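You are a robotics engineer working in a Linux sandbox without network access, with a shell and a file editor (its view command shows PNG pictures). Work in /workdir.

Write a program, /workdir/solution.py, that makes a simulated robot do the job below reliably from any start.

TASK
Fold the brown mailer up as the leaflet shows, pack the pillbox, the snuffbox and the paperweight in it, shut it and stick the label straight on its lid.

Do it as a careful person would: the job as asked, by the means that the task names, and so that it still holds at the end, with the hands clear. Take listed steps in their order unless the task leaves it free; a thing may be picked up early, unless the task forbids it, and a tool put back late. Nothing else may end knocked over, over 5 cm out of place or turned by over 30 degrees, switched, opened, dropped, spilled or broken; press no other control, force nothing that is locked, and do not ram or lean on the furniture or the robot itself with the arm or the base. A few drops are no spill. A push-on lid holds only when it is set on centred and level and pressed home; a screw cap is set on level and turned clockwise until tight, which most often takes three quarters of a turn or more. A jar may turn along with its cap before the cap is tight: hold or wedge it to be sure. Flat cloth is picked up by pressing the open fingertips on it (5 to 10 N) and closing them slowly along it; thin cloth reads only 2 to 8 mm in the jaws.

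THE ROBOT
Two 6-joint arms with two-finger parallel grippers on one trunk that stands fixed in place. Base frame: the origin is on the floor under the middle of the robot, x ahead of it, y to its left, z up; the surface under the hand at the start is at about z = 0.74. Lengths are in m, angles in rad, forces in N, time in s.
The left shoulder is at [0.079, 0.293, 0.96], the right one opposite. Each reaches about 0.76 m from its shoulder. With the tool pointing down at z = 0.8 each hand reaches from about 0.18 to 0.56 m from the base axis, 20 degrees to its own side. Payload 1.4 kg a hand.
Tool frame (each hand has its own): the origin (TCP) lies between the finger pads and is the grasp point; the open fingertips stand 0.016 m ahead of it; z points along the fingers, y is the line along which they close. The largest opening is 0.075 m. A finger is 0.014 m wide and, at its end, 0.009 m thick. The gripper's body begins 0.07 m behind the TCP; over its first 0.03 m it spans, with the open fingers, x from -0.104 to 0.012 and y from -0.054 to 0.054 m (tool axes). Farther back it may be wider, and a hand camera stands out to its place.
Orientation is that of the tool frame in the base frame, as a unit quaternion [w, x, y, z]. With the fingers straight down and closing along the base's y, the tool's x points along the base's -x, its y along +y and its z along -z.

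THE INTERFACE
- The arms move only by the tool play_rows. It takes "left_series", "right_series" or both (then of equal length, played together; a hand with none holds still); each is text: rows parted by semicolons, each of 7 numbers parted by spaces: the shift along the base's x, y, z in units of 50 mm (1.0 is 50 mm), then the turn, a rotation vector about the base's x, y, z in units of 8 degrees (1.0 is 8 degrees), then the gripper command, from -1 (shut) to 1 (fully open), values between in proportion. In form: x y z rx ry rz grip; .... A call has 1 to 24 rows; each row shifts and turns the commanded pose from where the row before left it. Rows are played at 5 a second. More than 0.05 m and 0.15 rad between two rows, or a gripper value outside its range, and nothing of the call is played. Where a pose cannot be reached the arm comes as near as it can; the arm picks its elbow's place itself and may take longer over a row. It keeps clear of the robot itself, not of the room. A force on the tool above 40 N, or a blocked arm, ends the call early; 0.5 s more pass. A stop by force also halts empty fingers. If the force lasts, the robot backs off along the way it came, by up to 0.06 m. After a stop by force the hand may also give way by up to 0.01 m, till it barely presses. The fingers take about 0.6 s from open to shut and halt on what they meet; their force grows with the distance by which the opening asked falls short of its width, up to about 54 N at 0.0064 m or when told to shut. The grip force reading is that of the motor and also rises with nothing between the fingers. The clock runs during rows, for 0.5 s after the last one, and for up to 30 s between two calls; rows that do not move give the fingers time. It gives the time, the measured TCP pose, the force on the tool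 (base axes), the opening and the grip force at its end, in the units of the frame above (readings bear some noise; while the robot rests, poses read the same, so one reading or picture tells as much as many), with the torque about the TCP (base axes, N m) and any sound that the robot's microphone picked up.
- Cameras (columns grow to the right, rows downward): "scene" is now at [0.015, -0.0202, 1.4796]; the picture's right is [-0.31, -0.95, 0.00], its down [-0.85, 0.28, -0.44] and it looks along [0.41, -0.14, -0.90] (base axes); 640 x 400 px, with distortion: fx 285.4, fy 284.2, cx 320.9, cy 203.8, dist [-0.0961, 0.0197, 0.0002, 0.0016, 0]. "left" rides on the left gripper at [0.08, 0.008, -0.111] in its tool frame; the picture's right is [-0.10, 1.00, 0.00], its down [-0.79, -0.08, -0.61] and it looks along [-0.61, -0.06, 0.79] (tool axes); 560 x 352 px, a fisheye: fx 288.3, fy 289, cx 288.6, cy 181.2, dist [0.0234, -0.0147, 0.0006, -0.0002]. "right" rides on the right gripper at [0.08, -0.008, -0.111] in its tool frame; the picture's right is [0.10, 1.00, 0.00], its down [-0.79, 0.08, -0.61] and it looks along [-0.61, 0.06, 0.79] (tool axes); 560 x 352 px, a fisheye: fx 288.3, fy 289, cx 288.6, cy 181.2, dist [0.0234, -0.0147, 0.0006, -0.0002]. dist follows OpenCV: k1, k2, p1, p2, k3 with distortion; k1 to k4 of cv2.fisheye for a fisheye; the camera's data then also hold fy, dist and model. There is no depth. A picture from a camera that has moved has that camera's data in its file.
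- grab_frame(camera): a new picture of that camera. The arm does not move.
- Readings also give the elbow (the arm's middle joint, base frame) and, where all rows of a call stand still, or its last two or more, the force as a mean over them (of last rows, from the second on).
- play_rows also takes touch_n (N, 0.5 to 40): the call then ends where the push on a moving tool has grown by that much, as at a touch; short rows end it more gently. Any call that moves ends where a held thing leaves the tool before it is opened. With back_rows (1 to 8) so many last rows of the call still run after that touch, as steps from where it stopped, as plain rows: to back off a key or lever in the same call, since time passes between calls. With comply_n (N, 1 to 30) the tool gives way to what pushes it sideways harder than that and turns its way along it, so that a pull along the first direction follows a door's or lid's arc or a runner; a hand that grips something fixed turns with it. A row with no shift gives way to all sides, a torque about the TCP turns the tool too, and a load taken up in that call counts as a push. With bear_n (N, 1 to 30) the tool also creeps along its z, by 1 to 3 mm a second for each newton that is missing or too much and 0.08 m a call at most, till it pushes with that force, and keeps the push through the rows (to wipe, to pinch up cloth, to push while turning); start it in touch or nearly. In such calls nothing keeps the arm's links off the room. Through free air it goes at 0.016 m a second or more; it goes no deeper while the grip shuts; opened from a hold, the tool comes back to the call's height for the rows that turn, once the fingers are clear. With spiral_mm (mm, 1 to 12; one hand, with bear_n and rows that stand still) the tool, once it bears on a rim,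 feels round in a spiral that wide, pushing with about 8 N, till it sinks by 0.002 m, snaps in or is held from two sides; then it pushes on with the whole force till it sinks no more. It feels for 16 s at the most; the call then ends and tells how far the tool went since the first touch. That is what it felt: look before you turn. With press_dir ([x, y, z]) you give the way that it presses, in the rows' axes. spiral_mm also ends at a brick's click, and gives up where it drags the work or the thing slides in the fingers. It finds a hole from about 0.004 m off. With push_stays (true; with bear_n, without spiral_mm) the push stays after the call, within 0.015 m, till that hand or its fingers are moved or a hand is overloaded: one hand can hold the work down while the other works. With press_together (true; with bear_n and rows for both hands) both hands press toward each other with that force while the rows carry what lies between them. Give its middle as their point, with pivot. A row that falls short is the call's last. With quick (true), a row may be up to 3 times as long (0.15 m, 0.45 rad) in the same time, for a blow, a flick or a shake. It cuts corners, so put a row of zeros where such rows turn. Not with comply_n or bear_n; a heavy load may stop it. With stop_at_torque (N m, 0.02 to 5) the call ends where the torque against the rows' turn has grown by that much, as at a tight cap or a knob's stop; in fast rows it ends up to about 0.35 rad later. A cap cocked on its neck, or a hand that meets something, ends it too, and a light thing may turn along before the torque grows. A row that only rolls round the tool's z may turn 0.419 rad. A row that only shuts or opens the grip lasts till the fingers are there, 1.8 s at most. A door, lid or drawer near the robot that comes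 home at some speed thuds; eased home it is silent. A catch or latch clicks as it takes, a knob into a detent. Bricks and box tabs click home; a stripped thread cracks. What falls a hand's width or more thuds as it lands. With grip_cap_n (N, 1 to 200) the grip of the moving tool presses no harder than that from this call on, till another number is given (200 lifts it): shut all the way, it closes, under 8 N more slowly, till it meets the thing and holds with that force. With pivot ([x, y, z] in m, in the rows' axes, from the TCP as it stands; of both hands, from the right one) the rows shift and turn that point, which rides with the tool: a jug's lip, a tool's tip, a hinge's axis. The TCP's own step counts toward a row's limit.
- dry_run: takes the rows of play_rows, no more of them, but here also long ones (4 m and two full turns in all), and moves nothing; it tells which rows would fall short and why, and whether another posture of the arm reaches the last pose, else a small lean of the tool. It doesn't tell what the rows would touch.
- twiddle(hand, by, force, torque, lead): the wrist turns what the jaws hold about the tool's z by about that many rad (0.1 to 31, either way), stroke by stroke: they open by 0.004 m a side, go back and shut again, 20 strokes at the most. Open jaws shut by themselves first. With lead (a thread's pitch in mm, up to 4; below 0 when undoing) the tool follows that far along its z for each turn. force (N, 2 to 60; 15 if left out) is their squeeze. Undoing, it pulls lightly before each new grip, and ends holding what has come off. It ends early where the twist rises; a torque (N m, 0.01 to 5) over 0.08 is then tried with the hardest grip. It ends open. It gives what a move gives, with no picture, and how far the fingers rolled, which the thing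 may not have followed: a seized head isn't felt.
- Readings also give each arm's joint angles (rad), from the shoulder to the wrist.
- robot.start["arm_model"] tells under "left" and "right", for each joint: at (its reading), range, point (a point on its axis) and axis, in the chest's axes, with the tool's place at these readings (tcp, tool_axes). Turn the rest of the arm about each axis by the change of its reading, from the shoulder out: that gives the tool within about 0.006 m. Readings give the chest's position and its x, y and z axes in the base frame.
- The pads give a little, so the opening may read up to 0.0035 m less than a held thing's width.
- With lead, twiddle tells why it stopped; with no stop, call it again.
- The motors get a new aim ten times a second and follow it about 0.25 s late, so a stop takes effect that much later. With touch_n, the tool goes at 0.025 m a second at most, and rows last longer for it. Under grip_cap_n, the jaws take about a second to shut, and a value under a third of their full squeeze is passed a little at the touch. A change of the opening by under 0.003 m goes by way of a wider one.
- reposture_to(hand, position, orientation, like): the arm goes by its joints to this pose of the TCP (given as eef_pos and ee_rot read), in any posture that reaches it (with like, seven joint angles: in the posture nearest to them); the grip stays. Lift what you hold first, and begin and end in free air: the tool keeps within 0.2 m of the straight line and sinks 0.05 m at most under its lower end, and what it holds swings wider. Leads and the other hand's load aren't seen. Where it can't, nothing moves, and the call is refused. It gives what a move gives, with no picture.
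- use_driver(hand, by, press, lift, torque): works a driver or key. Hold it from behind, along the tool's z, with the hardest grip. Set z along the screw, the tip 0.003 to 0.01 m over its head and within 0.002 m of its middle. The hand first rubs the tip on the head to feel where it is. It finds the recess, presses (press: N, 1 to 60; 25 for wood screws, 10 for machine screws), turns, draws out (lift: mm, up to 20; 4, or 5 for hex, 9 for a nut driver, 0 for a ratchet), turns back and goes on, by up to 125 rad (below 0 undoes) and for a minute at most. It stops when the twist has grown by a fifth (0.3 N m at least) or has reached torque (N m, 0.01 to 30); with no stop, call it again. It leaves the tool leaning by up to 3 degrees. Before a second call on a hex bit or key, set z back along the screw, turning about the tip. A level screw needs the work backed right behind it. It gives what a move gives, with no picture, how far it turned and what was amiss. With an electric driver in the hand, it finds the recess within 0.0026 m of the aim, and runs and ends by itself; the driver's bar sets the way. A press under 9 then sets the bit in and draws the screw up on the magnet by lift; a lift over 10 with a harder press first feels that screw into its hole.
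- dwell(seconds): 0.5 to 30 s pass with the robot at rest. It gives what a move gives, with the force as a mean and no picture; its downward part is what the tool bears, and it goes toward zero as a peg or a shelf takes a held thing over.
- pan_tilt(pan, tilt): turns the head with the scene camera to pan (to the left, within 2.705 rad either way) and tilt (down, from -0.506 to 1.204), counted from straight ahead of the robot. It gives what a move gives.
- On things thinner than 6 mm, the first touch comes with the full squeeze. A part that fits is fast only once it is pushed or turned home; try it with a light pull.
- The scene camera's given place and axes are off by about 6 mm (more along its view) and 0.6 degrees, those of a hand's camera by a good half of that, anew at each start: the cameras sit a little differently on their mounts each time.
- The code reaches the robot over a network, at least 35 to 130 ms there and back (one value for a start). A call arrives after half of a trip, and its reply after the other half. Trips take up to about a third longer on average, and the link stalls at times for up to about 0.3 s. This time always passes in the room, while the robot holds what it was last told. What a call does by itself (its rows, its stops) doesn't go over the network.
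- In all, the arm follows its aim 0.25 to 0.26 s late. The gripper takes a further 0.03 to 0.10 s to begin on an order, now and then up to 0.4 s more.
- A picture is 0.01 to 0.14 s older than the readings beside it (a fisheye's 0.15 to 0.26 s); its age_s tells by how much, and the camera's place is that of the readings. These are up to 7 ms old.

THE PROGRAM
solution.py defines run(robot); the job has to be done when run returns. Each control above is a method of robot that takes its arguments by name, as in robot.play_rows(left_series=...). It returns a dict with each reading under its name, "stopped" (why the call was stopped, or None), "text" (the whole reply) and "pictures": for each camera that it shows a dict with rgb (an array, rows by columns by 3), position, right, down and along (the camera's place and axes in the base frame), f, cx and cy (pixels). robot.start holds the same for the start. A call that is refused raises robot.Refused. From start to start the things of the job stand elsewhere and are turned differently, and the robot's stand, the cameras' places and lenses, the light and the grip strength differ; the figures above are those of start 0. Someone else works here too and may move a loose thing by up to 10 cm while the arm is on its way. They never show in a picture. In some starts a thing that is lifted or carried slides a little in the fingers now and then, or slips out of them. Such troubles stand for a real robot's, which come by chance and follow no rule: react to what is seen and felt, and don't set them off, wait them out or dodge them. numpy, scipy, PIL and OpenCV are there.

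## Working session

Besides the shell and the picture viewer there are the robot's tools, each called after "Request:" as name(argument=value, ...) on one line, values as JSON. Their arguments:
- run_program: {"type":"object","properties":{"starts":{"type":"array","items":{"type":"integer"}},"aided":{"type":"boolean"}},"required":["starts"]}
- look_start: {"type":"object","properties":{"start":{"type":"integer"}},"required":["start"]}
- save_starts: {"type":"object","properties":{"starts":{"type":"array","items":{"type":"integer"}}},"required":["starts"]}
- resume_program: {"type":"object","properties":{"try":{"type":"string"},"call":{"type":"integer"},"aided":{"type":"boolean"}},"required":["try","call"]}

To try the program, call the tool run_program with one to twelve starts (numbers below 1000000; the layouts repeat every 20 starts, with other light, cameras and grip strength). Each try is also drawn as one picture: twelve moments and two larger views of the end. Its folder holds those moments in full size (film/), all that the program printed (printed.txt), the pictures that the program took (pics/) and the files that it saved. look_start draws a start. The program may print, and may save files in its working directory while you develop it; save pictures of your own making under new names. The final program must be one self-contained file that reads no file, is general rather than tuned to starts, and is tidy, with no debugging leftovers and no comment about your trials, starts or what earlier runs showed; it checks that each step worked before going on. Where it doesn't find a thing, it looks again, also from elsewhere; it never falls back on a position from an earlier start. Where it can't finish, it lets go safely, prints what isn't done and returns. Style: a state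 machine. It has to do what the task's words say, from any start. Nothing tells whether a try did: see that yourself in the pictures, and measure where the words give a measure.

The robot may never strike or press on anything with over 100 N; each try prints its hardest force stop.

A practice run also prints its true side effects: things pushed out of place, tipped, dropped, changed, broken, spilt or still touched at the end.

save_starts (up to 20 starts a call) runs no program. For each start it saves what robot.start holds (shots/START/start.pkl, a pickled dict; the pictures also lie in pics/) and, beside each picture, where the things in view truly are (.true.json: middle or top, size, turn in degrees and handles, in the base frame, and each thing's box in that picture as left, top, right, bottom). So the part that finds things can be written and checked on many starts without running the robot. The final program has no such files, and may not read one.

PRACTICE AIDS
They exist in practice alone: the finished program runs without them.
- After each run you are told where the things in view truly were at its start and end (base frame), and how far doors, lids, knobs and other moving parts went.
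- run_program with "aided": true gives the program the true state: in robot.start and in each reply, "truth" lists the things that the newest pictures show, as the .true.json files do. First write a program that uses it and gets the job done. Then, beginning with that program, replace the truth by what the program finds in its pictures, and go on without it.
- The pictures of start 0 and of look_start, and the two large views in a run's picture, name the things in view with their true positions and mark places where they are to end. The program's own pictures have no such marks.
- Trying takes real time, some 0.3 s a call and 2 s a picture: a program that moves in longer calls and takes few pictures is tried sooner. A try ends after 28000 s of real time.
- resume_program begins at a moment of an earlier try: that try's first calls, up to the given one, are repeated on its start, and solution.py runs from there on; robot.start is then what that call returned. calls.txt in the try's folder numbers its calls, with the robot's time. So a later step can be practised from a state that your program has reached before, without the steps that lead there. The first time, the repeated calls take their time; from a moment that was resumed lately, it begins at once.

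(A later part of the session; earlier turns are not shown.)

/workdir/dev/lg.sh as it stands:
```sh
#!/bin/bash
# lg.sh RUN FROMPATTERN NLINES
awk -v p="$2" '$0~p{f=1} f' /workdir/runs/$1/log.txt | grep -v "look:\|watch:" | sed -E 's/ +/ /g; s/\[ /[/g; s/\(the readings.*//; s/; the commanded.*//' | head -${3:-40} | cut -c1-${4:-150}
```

```bash
cd /workdir; diff dev/src_092/h_lid.py src/h_lid.py; for s in 121 125 131 132 133 134 137; do echo "#### $s"; dev/lg.sh 093_start$s "== fold_tuck" 60 170 | awk '/== shut_lid/{print; exit} {print}' | grep -v "FELT\|fly:\|close_lid:14\|wedge_tuck:11" | sed 's/Lw=.. Rw=.. //; s/LFe.*|/|/' | uniq; done
```

```text
8c8
< TUCK_WEDGED, GRIP_DEPTH = 118, 24
---
> TUCK_WEDGED, GRIP_DEPTH = 113, 24
117c117
<     first = leg(-0.15 * (mailer['lid'] > 25), 38, 8, 0, 0)
---
>     first = leg(-0.15 * (mailer['lid'] > 25), 38, 7, 0, 0)
120c120,122
<     rig.move('right', [first, leg(0.3, 41, 8, 3.4, slope - 12), leg(0.65, 41, 6, 5.6, slope), leg(1, 31, 2, 7.5, slope)], 0.04)
---
>     rig.move('right', [first, leg(0.3, 40, 6, 3.4, slope - 12), leg(0.65, 39, 4, 5.6, slope), leg(1, 31, 2, 7.5, slope)], 0.04)
>     if rig.opening('right') > rig.row['right'].gap + 0.006:
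>         return False
141c143
<     for goal, enough in ((46, 39), (69, 64)):
---
>     for goal, enough in ((22, 14), (46, 39), (69, 64)):
144c146
<                 rig.move('right', [leg(angle, more) for angle in ([goal] if more else np.linspace(lid + 6, goal, 4))], 0.05)
---
>                 rig.move('right', [leg(angle, more) for angle in ([goal] if more else np.linspace(lid + 5, goal, 3))], 0.05)
153,155c155,161
<     """Let the tuck go against the front wall and press the lid home."""
<     side = Side(box, 'right')
<     rig.move('right', [Straddle(side, SQUARE_BACK, lid, tuck).leg(GRIP_DEPTH, ahead, 0, (0, -down)) for lid, tuck, ahead, down in PRESS_HOME], 0.05)
---
>     """Let the tuck go against the front wall, press the lid home and squeeze the front wall upright."""
>     def leg(lid, tuck, ahead, down):
>         return Straddle(Side(box, 'right'), SQUARE_BACK, lid, tuck).leg(GRIP_DEPTH, ahead, 0, (0, -down))
> 
>     rig.move('right', [leg(*key) for key in PRESS_HOME], 0.05)
>     before, squeeze = leg(90, 35, 24, 10), leg(90, 104, 14, 10)
>     rig.move('right', [before, squeeze], 0.012, 15)
156a163
>     rig.move('right', [before], 0.012, 15)
169c176
<         rig.move('right', [Leg(None, 0.055, NO_PUSH)])
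---
>         rig.move('right', [Leg(None, 0.062, NO_PUSH)])
#### 121
== fold_tuck from call 417 t=854 real=1338: F=89 B=86 lid=1 tuck=46 | (394.0 50.0 2.4)
 432 wedge_tuck:12 r[39 5 133] d[-12 0 4] g33 | F=89 B=86 lid=6 tuck=129 | (394.1 50.1 2.4)
 433 lower_lid:15 r[-7 9 104] d[14 -4 16] g35 | F=89 B=91 lid=30 tuck=137 | (387.0 46.9 1.2)
 GLANCE (395.4 51.1 2.0) -> (388.0 48.3 0.9) true (387.0 46.9 1.2)
 436 lower_lid:15 r[-32 13 82] d[9 -6 15] g34 | F=89 B=91 lid=54 tuck=136 | (378.0 42.3 -1.2)
 GLANCE (395.4 51.1 2.0) -> (379.3 44.0 -1.4) true (378.0 42.3 -1.2)
 439 lower_lid:15 r[-46 15 69] d[-1 -5 1] g34 | F=89 B=91 lid=65 tuck=136 | (371.0 39.1 -3.6)
 GLANCE (395.4 51.1 2.0) -> (391.9 40.4 -3.5) true (371.0 39.1 -3.6)
 442 seat_lid:5 r[-48 11 58] d[-3 0 -1] g43 | F=88 B=91 lid=91 tuck=88 | (378.6 46.0 -3.9)
 443 seat_lid:7 r[-54 2 46] d[13 10 3] g27 | F=89 B=91 lid=92 tuck=89 | (387.0 53.0 -2.4)
 445 seat_lid:9 r[-53 11 47] d[1 0 2] g46 | F=89 B=91 lid=92 tuck=89 | (387.2 53.0 -2.3)
 SEEN q332 3.9s F=88 B=91 lid=88 tuck=87 (389.0 54.2 -2.7) err(2 1 -0.4) lid 87/91
 GAPE 0
== shut_lid from call 430 t=893 real=1409: F=89 B=91 lid=92 tuck=88 | (387.3 52.9 -2.3)
#### 125
== fold_tuck from call 456 t=922 real=1439: F=89 B=85 lid=3 tuck=44 | (387.0 3.7 0.6)
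 471 wedge_tuck:12 r[37 5 133] d[-11 0 4] g32 | F=89 B=85 lid=9 tuck=130 | (387.0 3.9 0.7)
 472 lower_lid:15 r[-5 7 108] d[12 -2 13] g38 | F=89 B=91 lid=30 tuck=131 | (383.8 2.4 0.3)
 GLANCE (397.4 -3.3 0.8) -> (393.3 -4.4 0.5) true (382.0 2.4 0.1)
 475 lower_lid:15 r[-30 12 82] d[10 -6 16] g33 | F=89 B=91 lid=55 tuck=137 | (373.3 -1.9 -2.1)
 GLANCE (397.4 -3.3 0.8) -> (382.6 -8.1 -2.1) true (373.3 -1.8 -2.1)
 478 lower_lid:15 r[-44 12 71] d[-1 -4 -1] g33 | F=88 B=91 lid=64 tuck=135 | (366.3 -4.0 -4.6)
 GLANCE (397.4 -3.3 0.8) -> (388.4 -10.9 -3.7) true (366.2 -4.0 -4.6)
 481 seat_lid:5 r[-53 10 60] d[-4 -1 -2] g43 | F=87 B=91 lid=91 tuck=88 | (368.7 -0.7 -5.2)
 482 seat_lid:7 r[-59 2 47] d[14 8 1] g27 | F=90 B=91 lid=92 tuck=89 | (374.5 6.2 -6.1)
 484 seat_lid:9 r[-58 8 48] d[1 1 0] g47 | F=90 B=91 lid=92 tuck=88 | (375.0 6.3 -6.2)
 SEEN q346 2.1s F=89 B=90 lid=90 tuck=86 (385.3 -0.4 -6.2) err(10 -7 0.0) 
 GAPE 0
== shut_lid from call 469 t=964 real=1519: F=90 B=91 lid=92 tuck=88 | (374.9 6.2 -6.2)
#### 131
== fold_tuck from call 435 t=880 real=1369: F=88 B=86 lid=1 tuck=45 | (408.6 -0.6 -0.3)
 450 wedge_tuck:12 r[39 4 132] d[-13 1 4] g34 | F=88 B=86 lid=6 tuck=128 | (408.7 -0.6 -0.4)
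 451 lower_lid:15 r[-5 7 105] d[11 -2 14] g35 | F=88 B=91 lid=33 tuck=132 | (406.1 -2.8 -1.2)
 GLANCE (392.0 -0.8 -0.5) -> (388.6 -1.7 -1.1) true (406.1 -2.7 -1.2)
 454 lower_lid:15 r[-30 12 79] d[11 -6 17] g35 | F=88 B=91 lid=57 tuck=131 | (396.6 -7.8 -2.7)
 GLANCE (392.0 -0.8 -0.5) -> (379.5 -7.2 -2.7) true (396.6 -7.8 -2.7)
 [call 457] stopped in row 5 (right hand): the held thing left the tool
 460 lower_lid:15 r[-44 13 69] d[1 -3 1] g34 | F=88 B=91 lid=68 tuck=124 | (392.3 -9.9 -4.4)
 GLANCE (392.0 -0.8 -0.5) -> (375.5 -9.0 -4.5) true (392.3 -9.9 -4.4)
 463 seat_lid:5 r[-62 17 58] d[-2 -7 0] g43 | F=87 B=91 lid=91 tuck=88 | (389.1 -10.9 -5.2)
 464 seat_lid:7 r[-59 12 45] d[6 -1 3] g28 | F=90 B=91 lid=92 tuck=88 | (391.2 -10.1 -4.9)
 466 seat_lid:9 r[-63 13 47] d[-1 -3 2] g46 | F=90 B=91 lid=92 tuck=88 | (391.3 -10.1 -5.1)
 SEEN q353 2.3s F=89 B=91 lid=89 tuck=86 (374.8 -10.3 -5.2) err(-17 -0 -0.1) 
 GAPE 0
== shut_lid from call 448 t=922 real=1443: F=90 B=91 lid=92 tuck=88 | (391.3 -10.1 -5.0)
#### 132
== fold_tuck from call 462 t=923 real=1464: F=89 B=85 lid=1 tuck=46 | (395.3 34.9 2.8)
 477 wedge_tuck:12 r[40 6 131] d[-14 -1 6] g35 | F=89 B=85 lid=6 tuck=129 | (395.4 34.9 2.7)
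 478 lower_lid:15 r[-4 9 103] d[11 -4 14] g35 | F=89 B=91 lid=32 tuck=134 | (392.0 32.6 2.5)
 GLANCE (396.8 24.7 3.1) -> (393.1 22.6 2.8) true (392.0 32.6 2.5)
 481 lower_lid:15 r[-27 14 79] d[9 -7 15] g35 | F=89 B=91 lid=56 tuck=134 | (385.6 28.0 0.9)
 GLANCE (396.8 24.7 3.1) -> (386.5 17.9 1.1) true (385.6 28.0 0.9)
 [call 484] stopped in row 5 (right hand): the held thing left the tool
 487 lower_lid:15 r[-39 13 68] d[-1 -2 1] g34 | F=90 B=91 lid=67 tuck=128 | (383.0 27.8 -0.6)
 GLANCE (396.8 24.7 3.1) -> (384.2 18.0 -0.2) true (383.0 27.8 -0.6)
 490 seat_lid:5 r[-57 16 58] d[-3 -8 0] g48 | F=89 B=91 lid=91 tuck=88 | (378.0 26.1 -1.9)
 491 seat_lid:7 r[-59 11 45] d[10 -2 4] g28 | F=89 B=91 lid=92 tuck=88 | (381.0 27.2 -2.4)
 493 seat_lid:9 r[-61 12 47] d[1 -4 2] g46 | F=89 B=91 lid=92 tuck=88 | (381.4 27.2 -2.7)
 SEEN q356 2.3s F=89 B=91 lid=91 tuck=85 (383.3 17.5 -2.1) err(2 -10 0.5) 
 GAPE 0
== shut_lid from call 475 t=965 real=1543: F=89 B=91 lid=92 tuck=88 | (381.4 27.4 -2.6)
#### 133
== fold_tuck from call 429 t=886 real=1411: F=89 B=83 lid=9 tuck=43 | (389.3 2.9 3.0)
 444 wedge_tuck:12 r[26 9 129] d[-5 -4 5] g35 | F=89 B=83 lid=23 tuck=119 | (389.2 3.0 3.3)
 445 lower_lid:15 r[-13 9 108] d[20 -4 12] g35 | F=89 B=91 lid=41 tuck=113 | (389.2 3.0 3.1)
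 GLANCE (389.9 4.6 2.7) -> (389.5 5.1 2.7) true (389.2 3.0 3.1)
 [call 448] stopped in row 8 (right hand): the held thing left the tool
 451 lower_lid:15 r[-28 1 73] d[1 4 -5] g34 | F=87 B=91 lid=67 tuck=102 | (403.9 10.8 2.3)
 GLANCE (389.9 4.6 2.7) -> (403.5 13.2 2.1) true (404.0 10.9 2.4)
 454 seat_lid:5 r[-39 6 57] d[5 -10 1] g44 | F=87 B=91 lid=91 tuck=88 | (403.1 10.3 1.7)
 455 seat_lid:7 r[-32 -1 42] d[10 -3 6] g28 | F=91 B=88 lid=94 tuck=85 | (404.2 10.8 1.5)
 457 seat_lid:9 r[-36 0 45] d[3 -3 3] g47 | F=91 B=88 lid=94 tuck=85 | (404.7 10.8 1.5)
 SEEN q362 2.4s F=90 B=88 lid=86 tuck=82 (405.4 12.6 1.4) err(1 2 -0.1) lid 86/94
 GAPE -1
== shut_lid from call 442 t=927 real=1482: F=91 B=88 lid=94 tuck=85 | (404.6 10.6 1.5)
#### 134
== fold_tuck from call 426 t=860 real=1369: F=89 B=86 lid=1 tuck=46 | (407.3 27.7 2.6)
 441 wedge_tuck:12 r[39 10 132] d[-12 -5 5] g34 | F=89 B=86 lid=6 tuck=128 | (407.3 27.7 2.6)
 442 lower_lid:15 r[-4 11 106] d[10 -6 13] g35 | F=89 B=91 lid=32 tuck=131 | (406.3 27.1 2.6)
 GLANCE (399.4 13.0 1.9) -> (398.0 12.2 2.0) true (406.3 27.1 2.6)
 445 lower_lid:15 r[-26 15 80] d[9 -9 15] g35 | F=89 B=91 lid=56 tuck=131 | (401.8 22.9 1.7)
 GLANCE (399.4 13.0 1.9) -> (393.5 8.0 1.1) true (401.8 22.9 1.7)
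 [call 448] stopped in row 5 (right hand): the held thing left the tool
 451 lower_lid:15 r[-36 13 69] d[0 -4 1] g35 | F=89 B=91 lid=68 tuck=126 | (400.0 22.9 0.6)
 GLANCE (399.4 13.0 1.9) -> (391.5 8.4 0.0) true (400.0 23.0 0.7)
 454 seat_lid:5 r[-54 14 58] d[-2 -7 0] g43 | F=88 B=91 lid=91 tuck=88 | (397.6 22.9 0.2)
 455 seat_lid:7 r[-53 10 45] d[8 -2 3] g28 | F=90 B=91 lid=92 tuck=88 | (400.2 23.4 -0.3)
 457 seat_lid:9 r[-56 11 47] d[0 -3 2] g46 | F=90 B=91 lid=92 tuck=88 | (400.3 23.6 -0.3)
 SEEN q352 2.4s F=88 B=90 lid=88 tuck=86 (392.8 9.5 -0.9) err(-8 -14 -0.6) lid 88/91
 GAPE 0
== shut_lid from call 439 t=900 real=1438: F=90 B=91 lid=92 tuck=88 | (400.5 23.6 -0.3)
#### 137
== fold_tuck from call 426 t=886 real=1383: F=89 B=86 lid=1 tuck=45 | (397.7 2.4 1.6)
 441 wedge_tuck:12 r[36 6 134] d[-11 -1 3] g35 | F=89 B=86 lid=7 tuck=124 | (397.8 2.4 1.7)
 442 lower_lid:15 r[-9 7 109] d[14 -2 12] g35 | F=89 B=91 lid=34 tuck=125 | (395.3 1.0 1.5)
 GLANCE (395.6 -0.5 1.7) -> (392.4 -1.6 1.7) true (395.3 1.0 1.5)
 445 lower_lid:15 r[-33 13 80] d[12 -7 17] g35 | F=89 B=91 lid=60 tuck=123 | (390.3 -4.3 0.9)
 GLANCE (395.6 -0.5 1.7) -> (387.3 -7.1 0.9) true (390.3 -4.3 0.9)
 [call 448] stopped in row 5 (right hand): the held thing left the tool
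 451 lower_lid:15 r[-40 11 73] d[0 0 -3] g35 | F=88 B=91 lid=66 tuck=118 | (391.3 -3.3 0.4)
 GLANCE (395.6 -0.5 1.7) -> (388.8 -5.9 0.5) true (391.3 -3.3 0.4)
 454 seat_lid:5 r[-55 15 58] d[1 -6 0] g43 | F=83 B=91 lid=91 tuck=88 | (391.2 -3.6 0.4)
 455 seat_lid:7 r[-50 11 46] d[6 -2 2] g27 | F=89 B=91 lid=91 tuck=88 | (394.2 -2.6 0.4)
 457 seat_lid:9 r[-55 12 47] d[0 -2 2] g46 | F=89 B=91 lid=91 tuck=88 | (394.2 -2.6 0.4)
 SEEN q348 2.0s F=88 B=91 lid=87 tuck=87 (393.0 -4.4 0.5) err(-1 -2 0.1) lid 86/91
 GAPE 0
== shut_lid from call 439 t=928 real=1464: F=89 B=91 lid=91 tuck=88 | (394.4 -2.5 0.3)
```

```bash
cd /workdir; echo "#### 132"; dev/lg.sh 093_start132 "== shut_lid" 40 170 | sed 's/Lw=.. Rw=.. //; s/LFe.*|/|/'; echo "#### 134"; dev/lg.sh 093_start134 "== shut_lid" 14 170 | sed 's/Lw=.. Rw=.. //; s/LFe.*|/|/'; cat src/e_moves.py
```

```text
#### 132
== shut_lid from call 475 t=965 real=1543: F=89 B=91 lid=92 tuck=88 | (381.4 27.4 -2.6)
 500 slide_box:15 l[2 113 104] d[-2 2 -1] g0 r[0 115 102] d[0 0 1] g0 | F=89 B=91 lid=92 tuck=88 | (381.4 27.4 -2.6)
 502 slide_box:16 l[-32 87 92] d[1 -2 1] g0 r[95 121 89] d[1 -3 4] g0 | F=89 B=91 lid=91 tuck=88 | (415.6 7.2 29.1)
 503 fly:3 l[-65 131 220] d[0 -2 0] g74 r[-5 188 221] d[-3 -2 -1] g74 | F=89 B=91 lid=91 tuck=88 | (415.6 7.2 29.1)
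 SEEN q350 0.5s F=88 B=91 lid=91 tuck=85 (417.7 -2.3 29.5) err(2 -10 0.4) 
 GAPE 0
== turn_box from call 499 t=982 real=1567: F=89 B=91 lid=91 tuck=88 | (415.6 7.2 29.1)
 508 take_label:3 l[-7 176 220] d[1 -1 0] g74 | F=89 B=91 lid=91 tuck=88 | (415.6 7.2 29.1)
 509 look_at_label:3 r[-268 145 120] d[-2 0 1] g74 | F=89 B=91 lid=91 tuck=88 | (415.6 7.2 29.1)
 MOVED brown mailer 40 mm [0.416, 0.007, 0.741] -61.0 0 call 511
 LABEL label (254.2 -260.8 -34.5) err [3. -11.] 0
 516 take_label:3 r[-278 130 71] d[2 0 1] g40 | F=89 B=91 lid=91 tuck=88 | (415.7 7.1 29.1)
 517 take_label:4 r[-281 124 92] d[0 -4 -8] g1 | F=89 B=91 lid=91 tuck=88 | (415.7 7.1 29.1)
 518 take_label:5 r[-281 124 92] d[0 -4 -8] g1 | F=89 B=91 lid=91 tuck=88 | (415.7 7.1 29.1)
 519 take_label:6 r[-276 135 166] d[1 -2 -1] g0 | F=89 B=91 lid=91 tuck=88 | (415.7 7.1 29.1)
 520 take_label:11 r[-27 26 125] d[-1 0 3] g0 | F=89 B=91 lid=91 tuck=88 | (415.7 7.1 29.1)
== take_label from call 507 t=1007 real=1599: F=89 B=91 lid=91 tuck=88 | (415.7 7.1 29.1)
 SLIP (-1.9 -0.3 -3.1) Hold(roll=90, slant=30, pitch=55)
 523 lay_label:7 r[-21 26 71] d[-1 1 -5] g0 | F=89 B=91 lid=91 tuck=88 | (415.7 7.1 29.1)
 524 hold_down:6 l[30 -25 61] d[1 -1 -3] g0 | F=89 B=91 lid=91 tuck=88 | (415.6 7.1 29.0)
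 525 lay_label:9 l[14 -24 60] d[-2 -2 -1] g0 | F=89 B=91 lid=91 tuck=88 | (415.6 7.1 29.0)
 526 lay_label:10 r[-19 26 74] d[-2 1 -5] g7 | F=89 B=91 lid=91 tuck=88 | (415.6 7.1 29.0)
 527 lay_label:11 r[-19 26 74] d[-2 1 -5] g7 | F=89 B=91 lid=91 tuck=88 | (415.6 7.0 29.1)
 528 lay_label:12 r[-42 27 73] d[-3 1 -4] g7 | F=83 B=91 lid=91 tuck=88 | (415.7 7.1 29.1)
 529 lay_label:13 r[-59 29 107] d[1 0 1] g7 | F=83 B=91 lid=91 tuck=88 | (415.7 7.1 29.1)
 530 lay_label:14 l[9 -26 96] d[3 0 2] g0 | F=83 B=91 lid=91 tuck=88 | (415.7 7.0 29.1)
 531 stick_label:6 r[-350 258 229] d[0 1 1] g7 | F=83 B=91 lid=91 tuck=88 | (415.7 7.0 29.1)
 [call 532] stopped in row 19 (left hand): the force on the tool passed its limit at 40 N 
 538 press_label:8 l[-30 -26 127] d[0 0 1] g29 | F=83 B=91 lid=91 tuck=88 | (415.4 7.2 29.0)
 538 press_label:8 l[-30 -26 127] d[0 0 1] g29 | F=83 B=91 lid=91 tuck=88 | (415.4 7.2 29.0)
 539 fly:3 l[-3 174 222] d[-3 0 -2] g74 r[-123 123 218] d[-1 0 2] g74 | F=83 B=91 lid=91 tuck=88 | (415.4 7.2 29.0)
 SEEN q330 0.6s F=87 B=91 lid=91 tuck=84 (416.3 -1.9 29.5) err(1 -9 0.5) F 86/82
 GAPE -1
== stick_label from call 520 t=1057 real=1672: F=83 B=91 lid=91 tuck=88 | (415.4 7.2 29.0)
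 ONLID (5.2 -0.3 -0.1)
 544 fly:3 l[44 438 230] d[1 -1 0] g74 r[-350 257 229] d[0 2 1] g74 | F=83 B=91 lid=91 tuck=88 | (415.4 7.2 29.0)
== check_parcel from call 543 t=1060 real=1675: F=83 B=91 lid=91 tuck=88 | (415.4 7.2 29.0)
LABEL AT [7. -26. 56.] 1 3 Hold(roll=90, slant=30, pitch=55)
spent {'play_rows': (379, 1090), 'pan_tilt': (3, 4), 'grab_frame': (131, 263), 'dwell': (18, 171), 'reposture_to': (10, 16), 'dry_run': (3, 3)}
repeats {'clear the table': 3, 'slide the mailer into place': 3, 'roll in the right wall': 6, 'nudges': 2, 'rolls': 2, 'roll in the left wall': 3}
#### 134
== shut_lid from call 439 t=900 real=1438: F=90 B=91 lid=92 tuck=88 | (400.5 23.6 -0.3)
 464 slide_box:15 l[0 115 102] d[0 0 1] g0 r[0 115 102] d[0 0 1] g0 | F=90 B=91 lid=92 tuck=88 | (400.5 23.6 -0.3)
LET GO ip(legs, pair))
 File "solution.py", line 446, in <genexpr>
 count = max(len(self.line(hand, [leg], speed, after=rows[hand][-1])) for hand, leg in zip(legs, pair))
 ~~~~~~~~~^^^^^^^^^^^^^^^^^^^^^^^^^^^^^^^^^^^^^^^^^^
 File "solution.py", line 437, in line
 raise OutOfReach(f'the {hand} hand cannot reach {goal.p.round(3)}')
<run_path>.OutOfReach: the right hand cannot reach [0.5 -0.1 0.8]

 465 let_go:4 l[0 115 103] d[0 0 0] g0 | F=90 B=91 lid=92 tuck=88 | (400.5 23.6 -0.3)
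 466 let_go:8 l[1 114 103] d[-1 1 0] g12 | F=90 B=91 lid=92 tuck=88 | (400.5 23.6 -0.3)
 467 let_go:9 l[-1 127 140] d[1 -1 1] g12 | F=90 B=91 lid=92 tuck=88 | (400.5 23.6 -0.3)
 468 let_go:4 r[0 115 102] d[0 0 1] g0 | F=90 B=91 lid=92 tuck=88 | (400.5 23.6 -0.3)


# ------------------------------------------------------------ basic moves

class Side:
    """The mailer's frame as one hand sees it, in mm: u towards the lid, w out to that hand's side, z up.

    An attitude is (yaw, lean along u, lean along w), in degrees; yaw 90 has the hand's camera outwards.
    A fourth angle, if given, pitches the hand so placed towards the lid.
    """

    def __init__(self, box, hand):
        self.box, self.hand, self.sign = box, hand, SIDE[hand]

    def pose(self, point, att):
        yaw, ahead, out, pitch = (*att, 0)[:4]
        axes = attitude(-self.sign * yaw, np.hypot(ahead, out), np.degrees(np.arctan2(self.sign * out, ahead)))
        return self.box * Pose(np.multiply(point, (MM, self.sign * MM, MM)), about(EY, pitch) @ axes)

    def vector(self, parts):
        return self.box.R @ np.multiply(parts, (1, self.sign, 1))

    def wrench(self, push, lever=(0, 0, 0)):
        """Force and torque at the tip point for a push that acts `lever` away from it."""
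        return np.r_[self.vector(push), np.cross(self.vector(lever) * MM, self.vector(push))]

    def leg(self, point, att, push=(0, 0, 0), gap=None):
        return Leg(self.pose(point, att), None if gap is None else gap * MM, self.wrench(push))

    def reach(self, att, direction):
        """How far the shut, rounded fingertips stand out from the tip point in this direction."""
        x, y, z = self.pose((0, 0, 0), att).R.T @ self.vector(direction)
        return 2 * abs(x) + 4.5 * abs(y) + 3 * (1 - z)

    def local(self, point):
        return self.box.local(point) * (1, self.sign, 1) / MM


def tilted(yaw, lean):
    """The attitude of a hand that leans towards its camera, so that its two fingertips stay level."""
    return yaw, -lean * cosd(yaw), lean * sind(yaw)


def hold_down(rig, side, point, att, force=24.0, gap=0, height=70):
    """Press on the card with the fingertips."""
    point, push = np.array(point, float), -force * EZ if np.isscalar(force) else force
    rows = rig.swing(side.hand, side.pose(point + height * EZ, att), gap * MM)
    rows += rig.line(side.hand, [side.leg(point + 12 * EZ, att)], after=rows[-1])
    rows += rig.line(side.hand, [side.leg(point, att), side.leg(point, att, push)], 0.04, after=rows[-1])
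    return rig.play({side.hand: rows})


def let_up(rig, hand, shift):
    """Rows that take the push off and draw the hand back."""
    return rig.line(hand, [Leg(None, push=NO_PUSH), rig.aimed(hand).shifted(shift)], 0.12)


def stroke(rig, hand, legs, speed=0.06, spin=35.0):
    """Move one hand through legs while the other, if it holds the card down, takes up its sideways push."""
    rows = {hand: rig.line(hand, legs, speed, spin)}
    holder, before = rig.row[OTHER[hand]], rig.row[hand].push[:3]
    if holder.push[2] < -5:
        lever = rig.aimed(hand).p - rig.aimed(OTHER[hand]).p
        change = [row.push[:3] - before for row in rows[hand]]
        rows[OTHER[hand]] = [holder._replace(push=holder.push - np.r_[0.35 * c[:2], 0, 0, 0, 0.45 * np.cross(lever, c)[2]]) for c in change]
    return rig.play(rows)


DRAG_FOLLOWS = 0.82
FLAT_HOLDS = [((u, 80, CARD), (8, ahead, 10)) for ahead in (0, -10, 10) for u in (80, 115, 45, 15)]
STRIP_HOLDS = [((-22, 188, CARD), (yaw, ahead, 14)) for ahead in (0, 8, -8) for yaw in (8, 20)]


def drag_blank(rig, box, goal, holds):
    """Press on the card with both hands and draw it to the goal. It slips, so the hands go a little farther.

    Each hand takes the first of the holds, each a point and an attitude, that leaves it room.
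    """
    step, above, legs = box.step_to(goal) / DRAG_FOLLOWS, {}, {}
    count = 1 + int(abs(step[5]) / 0.15)
    for hand in HANDS:
        way = [Side(box.nudged(step * k / count), hand) for k in range(count + 1)]
        point, att = max(holds, key=lambda hold: min(0.04, rig.room(hand, [way[0].pose(*hold), way[-1].pose(*hold)])))
        above[hand] = rig.swing(hand, way[0].pose(point + 70 * EZ, att), 0)
        stops = [side.leg(point, att, -7 * EZ) for side in way]
        rubs = [np.r_[3.5 * unit(b.pose.p - a.pose.p + 1e-9), 0, 0, 0] for a, b in zip(stops, stops[1:])]
        legs[hand] = [way[0].leg(point + 10 * EZ, att), way[0].leg(point, att), stops[0]]
        legs[hand] += [stop._replace(push=stop.push + rub) for stop, rub in zip(stops, rubs[:1] + rubs)]
        legs[hand] += [stops[-1], Leg(None, push=NO_PUSH), way[-1].pose(point + 15 * EZ, att), way[-1].pose(np.add(point, (-15, 25, 60)), att)]
    rig.play(above)
    return rig.play(rig.together(legs, 0.06))


def slide_box(rig, box, goal):
    """Clamp the shut box between the hands by its side walls and slide it to the goal."""
    step, legs, above = box.step_to(goal), {}, {}
    count, wall = 1 + int(abs(step[5]) / 0.15), np.array([0, 100, 32])
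    for hand in HANDS:
        way = [Side(box.nudged(step * k / count), hand) for k in range(count + 1)]
        first, last = way[0], way[-1]
        att = max(((yaw, ahead, 16) for ahead in (0, -8, 8, -15, 15) for yaw in (8, 0, 16)),
                  key=lambda att: min(0.02, rig.room(hand, [first.pose(wall + 15 * EY, att), last.pose(wall + 15 * EY, att)])))
        above[hand] = rig.swing(hand, first.pose(wall + (0, 15, 71), att), 0)
        clamps = [side.leg(wall + 5 * EY, att, -5 * EY) for side in way]
        rubs = [np.r_[1.5 * unit(b.pose.p - a.pose.p + 1e-9), 0, 0, 0] for a, b in zip(clamps, clamps[1:])]
        legs[hand] = [first.leg(wall + (0, 15, 11), att), first.leg(wall + 13 * EY, att), clamps[0]]
        legs[hand] += [clamp._replace(push=clamp.push + rub) for clamp, rub in zip(clamps, rubs[:1] + rubs)]
        legs[hand] += [clamps[-1], *(last.leg(wall + way_out, att) for way_out in ((0, 8, 1), (0, 18, 5), (0, 20, 61)))]
    rig.play(above)
    return rig.play(rig.together(legs, 0.05))
```

```bash
cd /workdir; cat src/b_rig.py
```

```text
# ------------------------------------------------------------------ motion

ROW_TIME = 0.2
ROWS_PER_CALL = 24
JOINT_STIFFNESS = np.array([80, 80, 80, 10, 14, 10.0])
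JOINT_DRAG = np.array([0.004, 0.005, 0.004, 0.005, 0.005, 0.004])
MOST_LEAD = 0.22
NO_PUSH = np.zeros(6)
FEEDER_SIZE = np.array([120, 118, 75]) * MM

Leg = namedtuple('Leg', 'pose gap push', defaults=(None, None))
Row = namedtuple('Row', 'joints gap push')

OUT, UP, AWAY = (0, 60, 15), (0, 10, 70), (0, 90, 90)
DETOURS = [(None, None), (OUT, None), (None, OUT), (UP, None), (None, UP), (OUT, OUT), (UP, UP), (OUT, UP), (UP, OUT), (AWAY, AWAY)]


def series(steps):
    """Steps of the tool pose with gripper commands, in the form and units of the robot's rows."""
    units = np.repeat([0.05, np.radians(8), 1], [3, 3, 1])
    return '; '.join(' '.join(f'{number:.5f}' for number in step / units) for step in steps)


class Rig:
    """Moves the two hands through true poses and takes pictures with true camera poses.

    The joints are soft, so a wanted push is turned into a command that lies beyond the wanted place.
    """

    def __init__(self, robot):
        self.robot = robot
        self.reply = robot.start
        self.arms = {hand: Arm(hand, robot.start) for hand in HANDS}
        self.row = {hand: Row(self.arms[hand].home, OPENING, NO_PUSH) for hand in HANDS}
        self.command = {hand: self.arms[hand].home for hand in HANDS}
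        self.heading = {hand: np.zeros(6) for hand in HANDS}
        self.scene_error = Pose()
        self.feeder = None
        self.card = np.zeros((1, 3))
        self.clicked = False

    def joints(self, hand):
        arm = self.arms[hand]
        w, x, y, z = self.reply[hand + '_ee_rot']
        tip = Pose(self.reply[hand + '_eef_pos'], Rotation.from_quat([x, y, z, w]).as_matrix()) * TIP
        return arm.solve(tip, np.array(self.reply[hand + '_joint angles'])[JOINTS], true=False, margin=-0.1)[0]

    def tip(self, hand):
        """Where the fingertips are."""
        return self.arms[hand].true_pose(self.joints(hand))

    def aimed(self, hand):
        """Where the fingertips are meant to be."""
        return self.arms[hand].true_pose(self.row[hand].joints)

    def opening(self, hand):
        return self.reply[hand + '_finger_gap']

    def room(self, hand, poses):
        """The least room (m) that a hand has at these poses, the label feeder included."""
        hull = self.feeder.local(np.vstack([pose.apply(np.vstack([HAND_HULL, finger_hull(0)])) for pose in poses]))
        return min((np.abs(hull) - FEEDER_SIZE / 2).max(axis=1).min(), *(self.arms[hand].room(pose) for pose in poses))

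    def line(self, hand, legs, speed=0.08, spin=35.0, after=None, least=1):
        """Rows along straight legs, each a Pose or a Leg."""
        arm, last, rows = self.arms[hand], after or self.row[hand], []
        here = arm.true_pose(last.joints)
        for leg in legs:
            goal, gap, push = leg if isinstance(leg, Leg) else Leg(leg)
            goal = goal or here
            gap = last.gap if gap is None else gap
            push = last.push if push is None else np.asarray(push, float)
            step, q = here.step_to(goal), last.joints
            seconds = max(np.linalg.norm(step[:3]) / speed, np.degrees(np.linalg.norm(step[3:])) / spin,
                          np.linalg.norm(push[:3] - last.push[:3]) / 20)
            count = max(least, int(np.ceil(seconds / ROW_TIME - 1e-6)))
            for share in np.arange(1, count + 1) / count:
                q, miss = arm.solve(here.nudged(step * share), q)
                if miss > 0.002:
                    raise OutOfReach(f'the {hand} hand cannot reach {goal.p.round(3)}')
                rows.append(Row(q, last.gap + (gap - last.gap) * share, last.push + (push - last.push) * share))
            here, last = goal, rows[-1]
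        return rows

    def together(self, legs, speed=0.08):
        """Rows for {hand: legs} in which the hands end each leg at the same time."""
        rows = {hand: [self.row[hand]] for hand in legs}
        for pair in zip(*legs.values()):
            count = max(len(self.line(hand, [leg], speed, after=rows[hand][-1])) for hand, leg in zip(legs, pair))
            for hand, leg in zip(legs, pair):
                rows[hand] += self.line(hand, [leg], speed, after=rows[hand][-1], least=count)
        return {hand: rows[hand][1:] for hand in legs}

    def turn_joints(self, hand, goal, gap, before):
        """Rows that take the hand to the goal by turning all joints evenly."""
        arm, first = self.arms[hand], before.joints
        last, miss = arm.solve(goal, first)
        if miss > 0.0001:
            last, miss = min((last, miss), arm.solve(goal, arm.home), key=lambda found: found[1])
        if miss > 0.002:
            raise OutOfReach(f'the {hand} hand cannot reach {goal.p.round(3)}')
        poses = [arm.read_pose(first + (last - first) * t) for t in np.linspace(0, 1, 9)]
        steps = np.array([a.step_to(b) for a, b in zip(poses, poses[1:])]) * 8
        count = int(max(np.linalg.norm(steps[:, :3], axis=1).max() / 0.035,
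                        np.linalg.norm(steps[:, 3:], axis=1).max() / 0.12)) + 1
        return [Row(first + (last - first) * k / count, gap, NO_PUSH) for k in range(1, count + 1)]

    def swing(self, hand, goal, gap=None, after=None):
        """Rows that take the hand to the goal through free air, by a detour if the mailer is in the way. The fingers open late."""
        arm, before, best = self.arms[hand], after or self.row[hand], (-np.inf, None)
        start, gap = arm.true_pose(before.joints), before.gap if gap is None else gap
        narrow = min(gap, before.gap)
        enough = min(0.02, *hand_distances([start], narrow, self.card), *hand_distances([goal], gap, self.card)) - 0.002
        for detour in DETOURS:
            stops = [pose.shifted(np.multiply(shift, (MM, SIDE[hand] * MM, MM))) for pose, shift in zip((start, goal), detour) if shift]
            if any(arm.room(stop) < 0 for stop in stops):
                continue
            rows = [before]
            for stop in stops + [goal]:
                rows += self.turn_joints(hand, stop, gap, rows[-1])
            way = [arm.true_pose(q) for a, b in zip(rows, rows[1:]) for q in ((a.joints + b.joints) / 2, b.joints)]
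            early = int(0.65 * (len(rows) - 1))
            room = min(hand_distances(way[:2 * early + 1], narrow, self.card).min(), hand_distances(way[2 * early:], gap, self.card).min())
            if room > best[0] + 0.002:
                best = room, [row._replace(gap=narrow) for row in rows[1:early + 1]] + rows[early + 1:]
            if room > enough:
                break
        return best[1]

    def steps(self, hand, rows):
        """The joint commands for the rows, and the steps of the tool pose and gripper commands that give them."""
        arm, commands, steps = self.arms[hand], [], []
        for row in rows:
            tip, points, axes = arm.chain(row.joints)
            self.heading[hand] = np.clip(self.heading[hand] + (row.joints - self.row[hand].joints) / 0.003, -1, 1)
            lead = np.c_[np.cross(axes, tip.p - points), axes] @ row.push / JOINT_STIFFNESS
            command = row.joints + lead / max(1.0, np.abs(lead).max() / MOST_LEAD) + self.heading[hand] * JOINT_DRAG
            command = np.clip(command, arm.limits[:, 0] + 0.012, arm.limits[:, 1] - 0.012)
            here, there = (arm.read_pose(q) * TIP.inverse() for q in (self.command[hand], command))
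            steps.append(np.r_[here.step_to(there), np.clip(2 * row.gap / OPENING - 1, -1, 1)])
            commands.append(command)
            self.row[hand], self.command[hand] = row, command
        return commands, steps

    def in_reach(self, hand, rows):
        """Whether the robot itself finds that it can play these rows."""
        kept = self.row[hand], self.command[hand], self.heading[hand]
        _, steps = self.steps(hand, rows[::-1 - len(rows) // ROWS_PER_CALL][::-1])
        self.row[hand], self.command[hand], self.heading[hand] = kept
        return 'short' not in self.robot.dry_run(**{hand + '_series': series(steps)})['text']

    def play(self, rows, carrying=False, resumes=3, **options):
        """Play {hand: rows} together. Tells whether all of them were played.

        The robot stops when something leaves a hand, and when the joints' friction adds too much to a push.
        Unless the thing was being carried or a hand is off its course, the rows then go on, after a push more gently.
        """
        length = max(len(r) for r in rows.values())
        rows = {hand: r + [r[-1]] * (length - len(r)) for hand, r in rows.items()}
        commands, steps = zip(*(self.steps(hand, r) for hand, r in rows.items()))
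        steps = np.array(steps)
        size = np.maximum(np.linalg.norm(steps[..., :3], axis=2) / 0.048, np.linalg.norm(steps[..., 3:6], axis=2) / 0.145)
        parts = size.max(axis=0).astype(int) + 1
        steps[..., :6] /= parts[:, None]
        steps, source = np.repeat(steps, parts, axis=1), np.repeat(np.arange(length), parts)
        for first in range(0, steps.shape[1], ROWS_PER_CALL):
            call = {hand + '_series': series(part[first:first + ROWS_PER_CALL]) for hand, part in zip(rows, steps)}
            self.reply = self.robot.play_rows(**call, **options)
            self.clicked |= 'click' in self.reply['text']
            stop = self.reply['stopped'] or ''
            row = re.search(r'row (\d+)', stop) or re.search(r'out of reach.*?row (\d+)', self.reply['text'])
            last = source[first + int(row.group(1)) - 1] if row else length - 1
            if stop:
                rest = {hand: [self.row[hand]] for hand in HANDS if self.row[hand].push.any()}
                rest |= {hand: r[min(last + 1, length - 1):] for hand, r in rows.items()}
                rubbed = 'passed its limit' in stop and all(self.is_near(hand, r[max(last - 3, 0):last + 1]) for hand, r in rows.items())
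                for hand in HANDS:
                    self.settle(hand)
                if rubbed:
                    rest = {hand: [row._replace(push=0.85 * row.push) for row in r] for hand, r in rest.items()}
                go_on = rubbed or 'left the tool' in stop and not carrying
                return bool(go_on and resumes) and self.play(rest, carrying, resumes - 1, **options)
            if row:
                short = re.findall(r'(\w+) hand out of reach', self.reply['text'])
                for hand, command in zip(rows, commands):
                    self.row[hand], self.command[hand] = rows[hand][last], command[last]
                    if hand in short:
                        self.settle(hand)
                return False
        return True

    def is_near(self, hand, rows):
        tip = self.tip(hand).p
        return min(np.linalg.norm(self.arms[hand].true_pose(row.joints).p - tip) for row in rows) < 0.03

    def settle(self, hand):
        """After a stop, command the pose that the hand has, so that the command is known again."""
        q = self.command[hand] = self.joints(hand)
        self.row[hand] = Row(q, self.row[hand].gap, NO_PUSH)
        try:
            self.reply = self.robot.reposture_to(hand=hand, position=self.reply[hand + '_eef_pos'], orientation=self.reply[hand + '_ee_rot'],
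                                                 like=self.reply[hand + '_joint angles'])
        except self.robot.Refused:
            pass

    def fly(self, goals, gap=None):
        """Swing the hands to {hand: pose}. A hand that doesn't get there starts afresh from where it is."""
        for _ in range(3):
            self.play({hand: self.swing(hand, goal, gap) for hand, goal in goals.items()})
            goals = {hand: goal for hand, goal in goals.items() if np.linalg.norm(self.tip(hand).p - goal.p) > 0.012}
            if not goals:
                return
            for hand in goals:
                self.settle(hand)

    def move(self, hand, legs, speed=0.08, spin=35.0, **options):
        return self.play({hand: self.line(hand, legs, speed, spin)}, **options)

    def grip(self, hand, gap, **options):
        return self.play({hand: [self.row[hand]._replace(gap=gap)]}, **options)

    def look(self, camera, steady=False):
        if steady:
            self.grip(camera, self.row[camera].gap)
        picture = self.robot.grab_frame(camera=camera)['pictures'][camera]
        given = picture_pose(picture)
        if camera == 'scene':
            return View(picture, given * self.scene_error, camera)
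        arm = self.arms[camera]
        q = arm.solve(given * arm.given_mount.inverse(), self.joints(camera), true=False, margin=-0.1)[0]
        view = View(picture, arm.true_pose(q) * arm.mount, camera)
        view.joints = q
        return view
```

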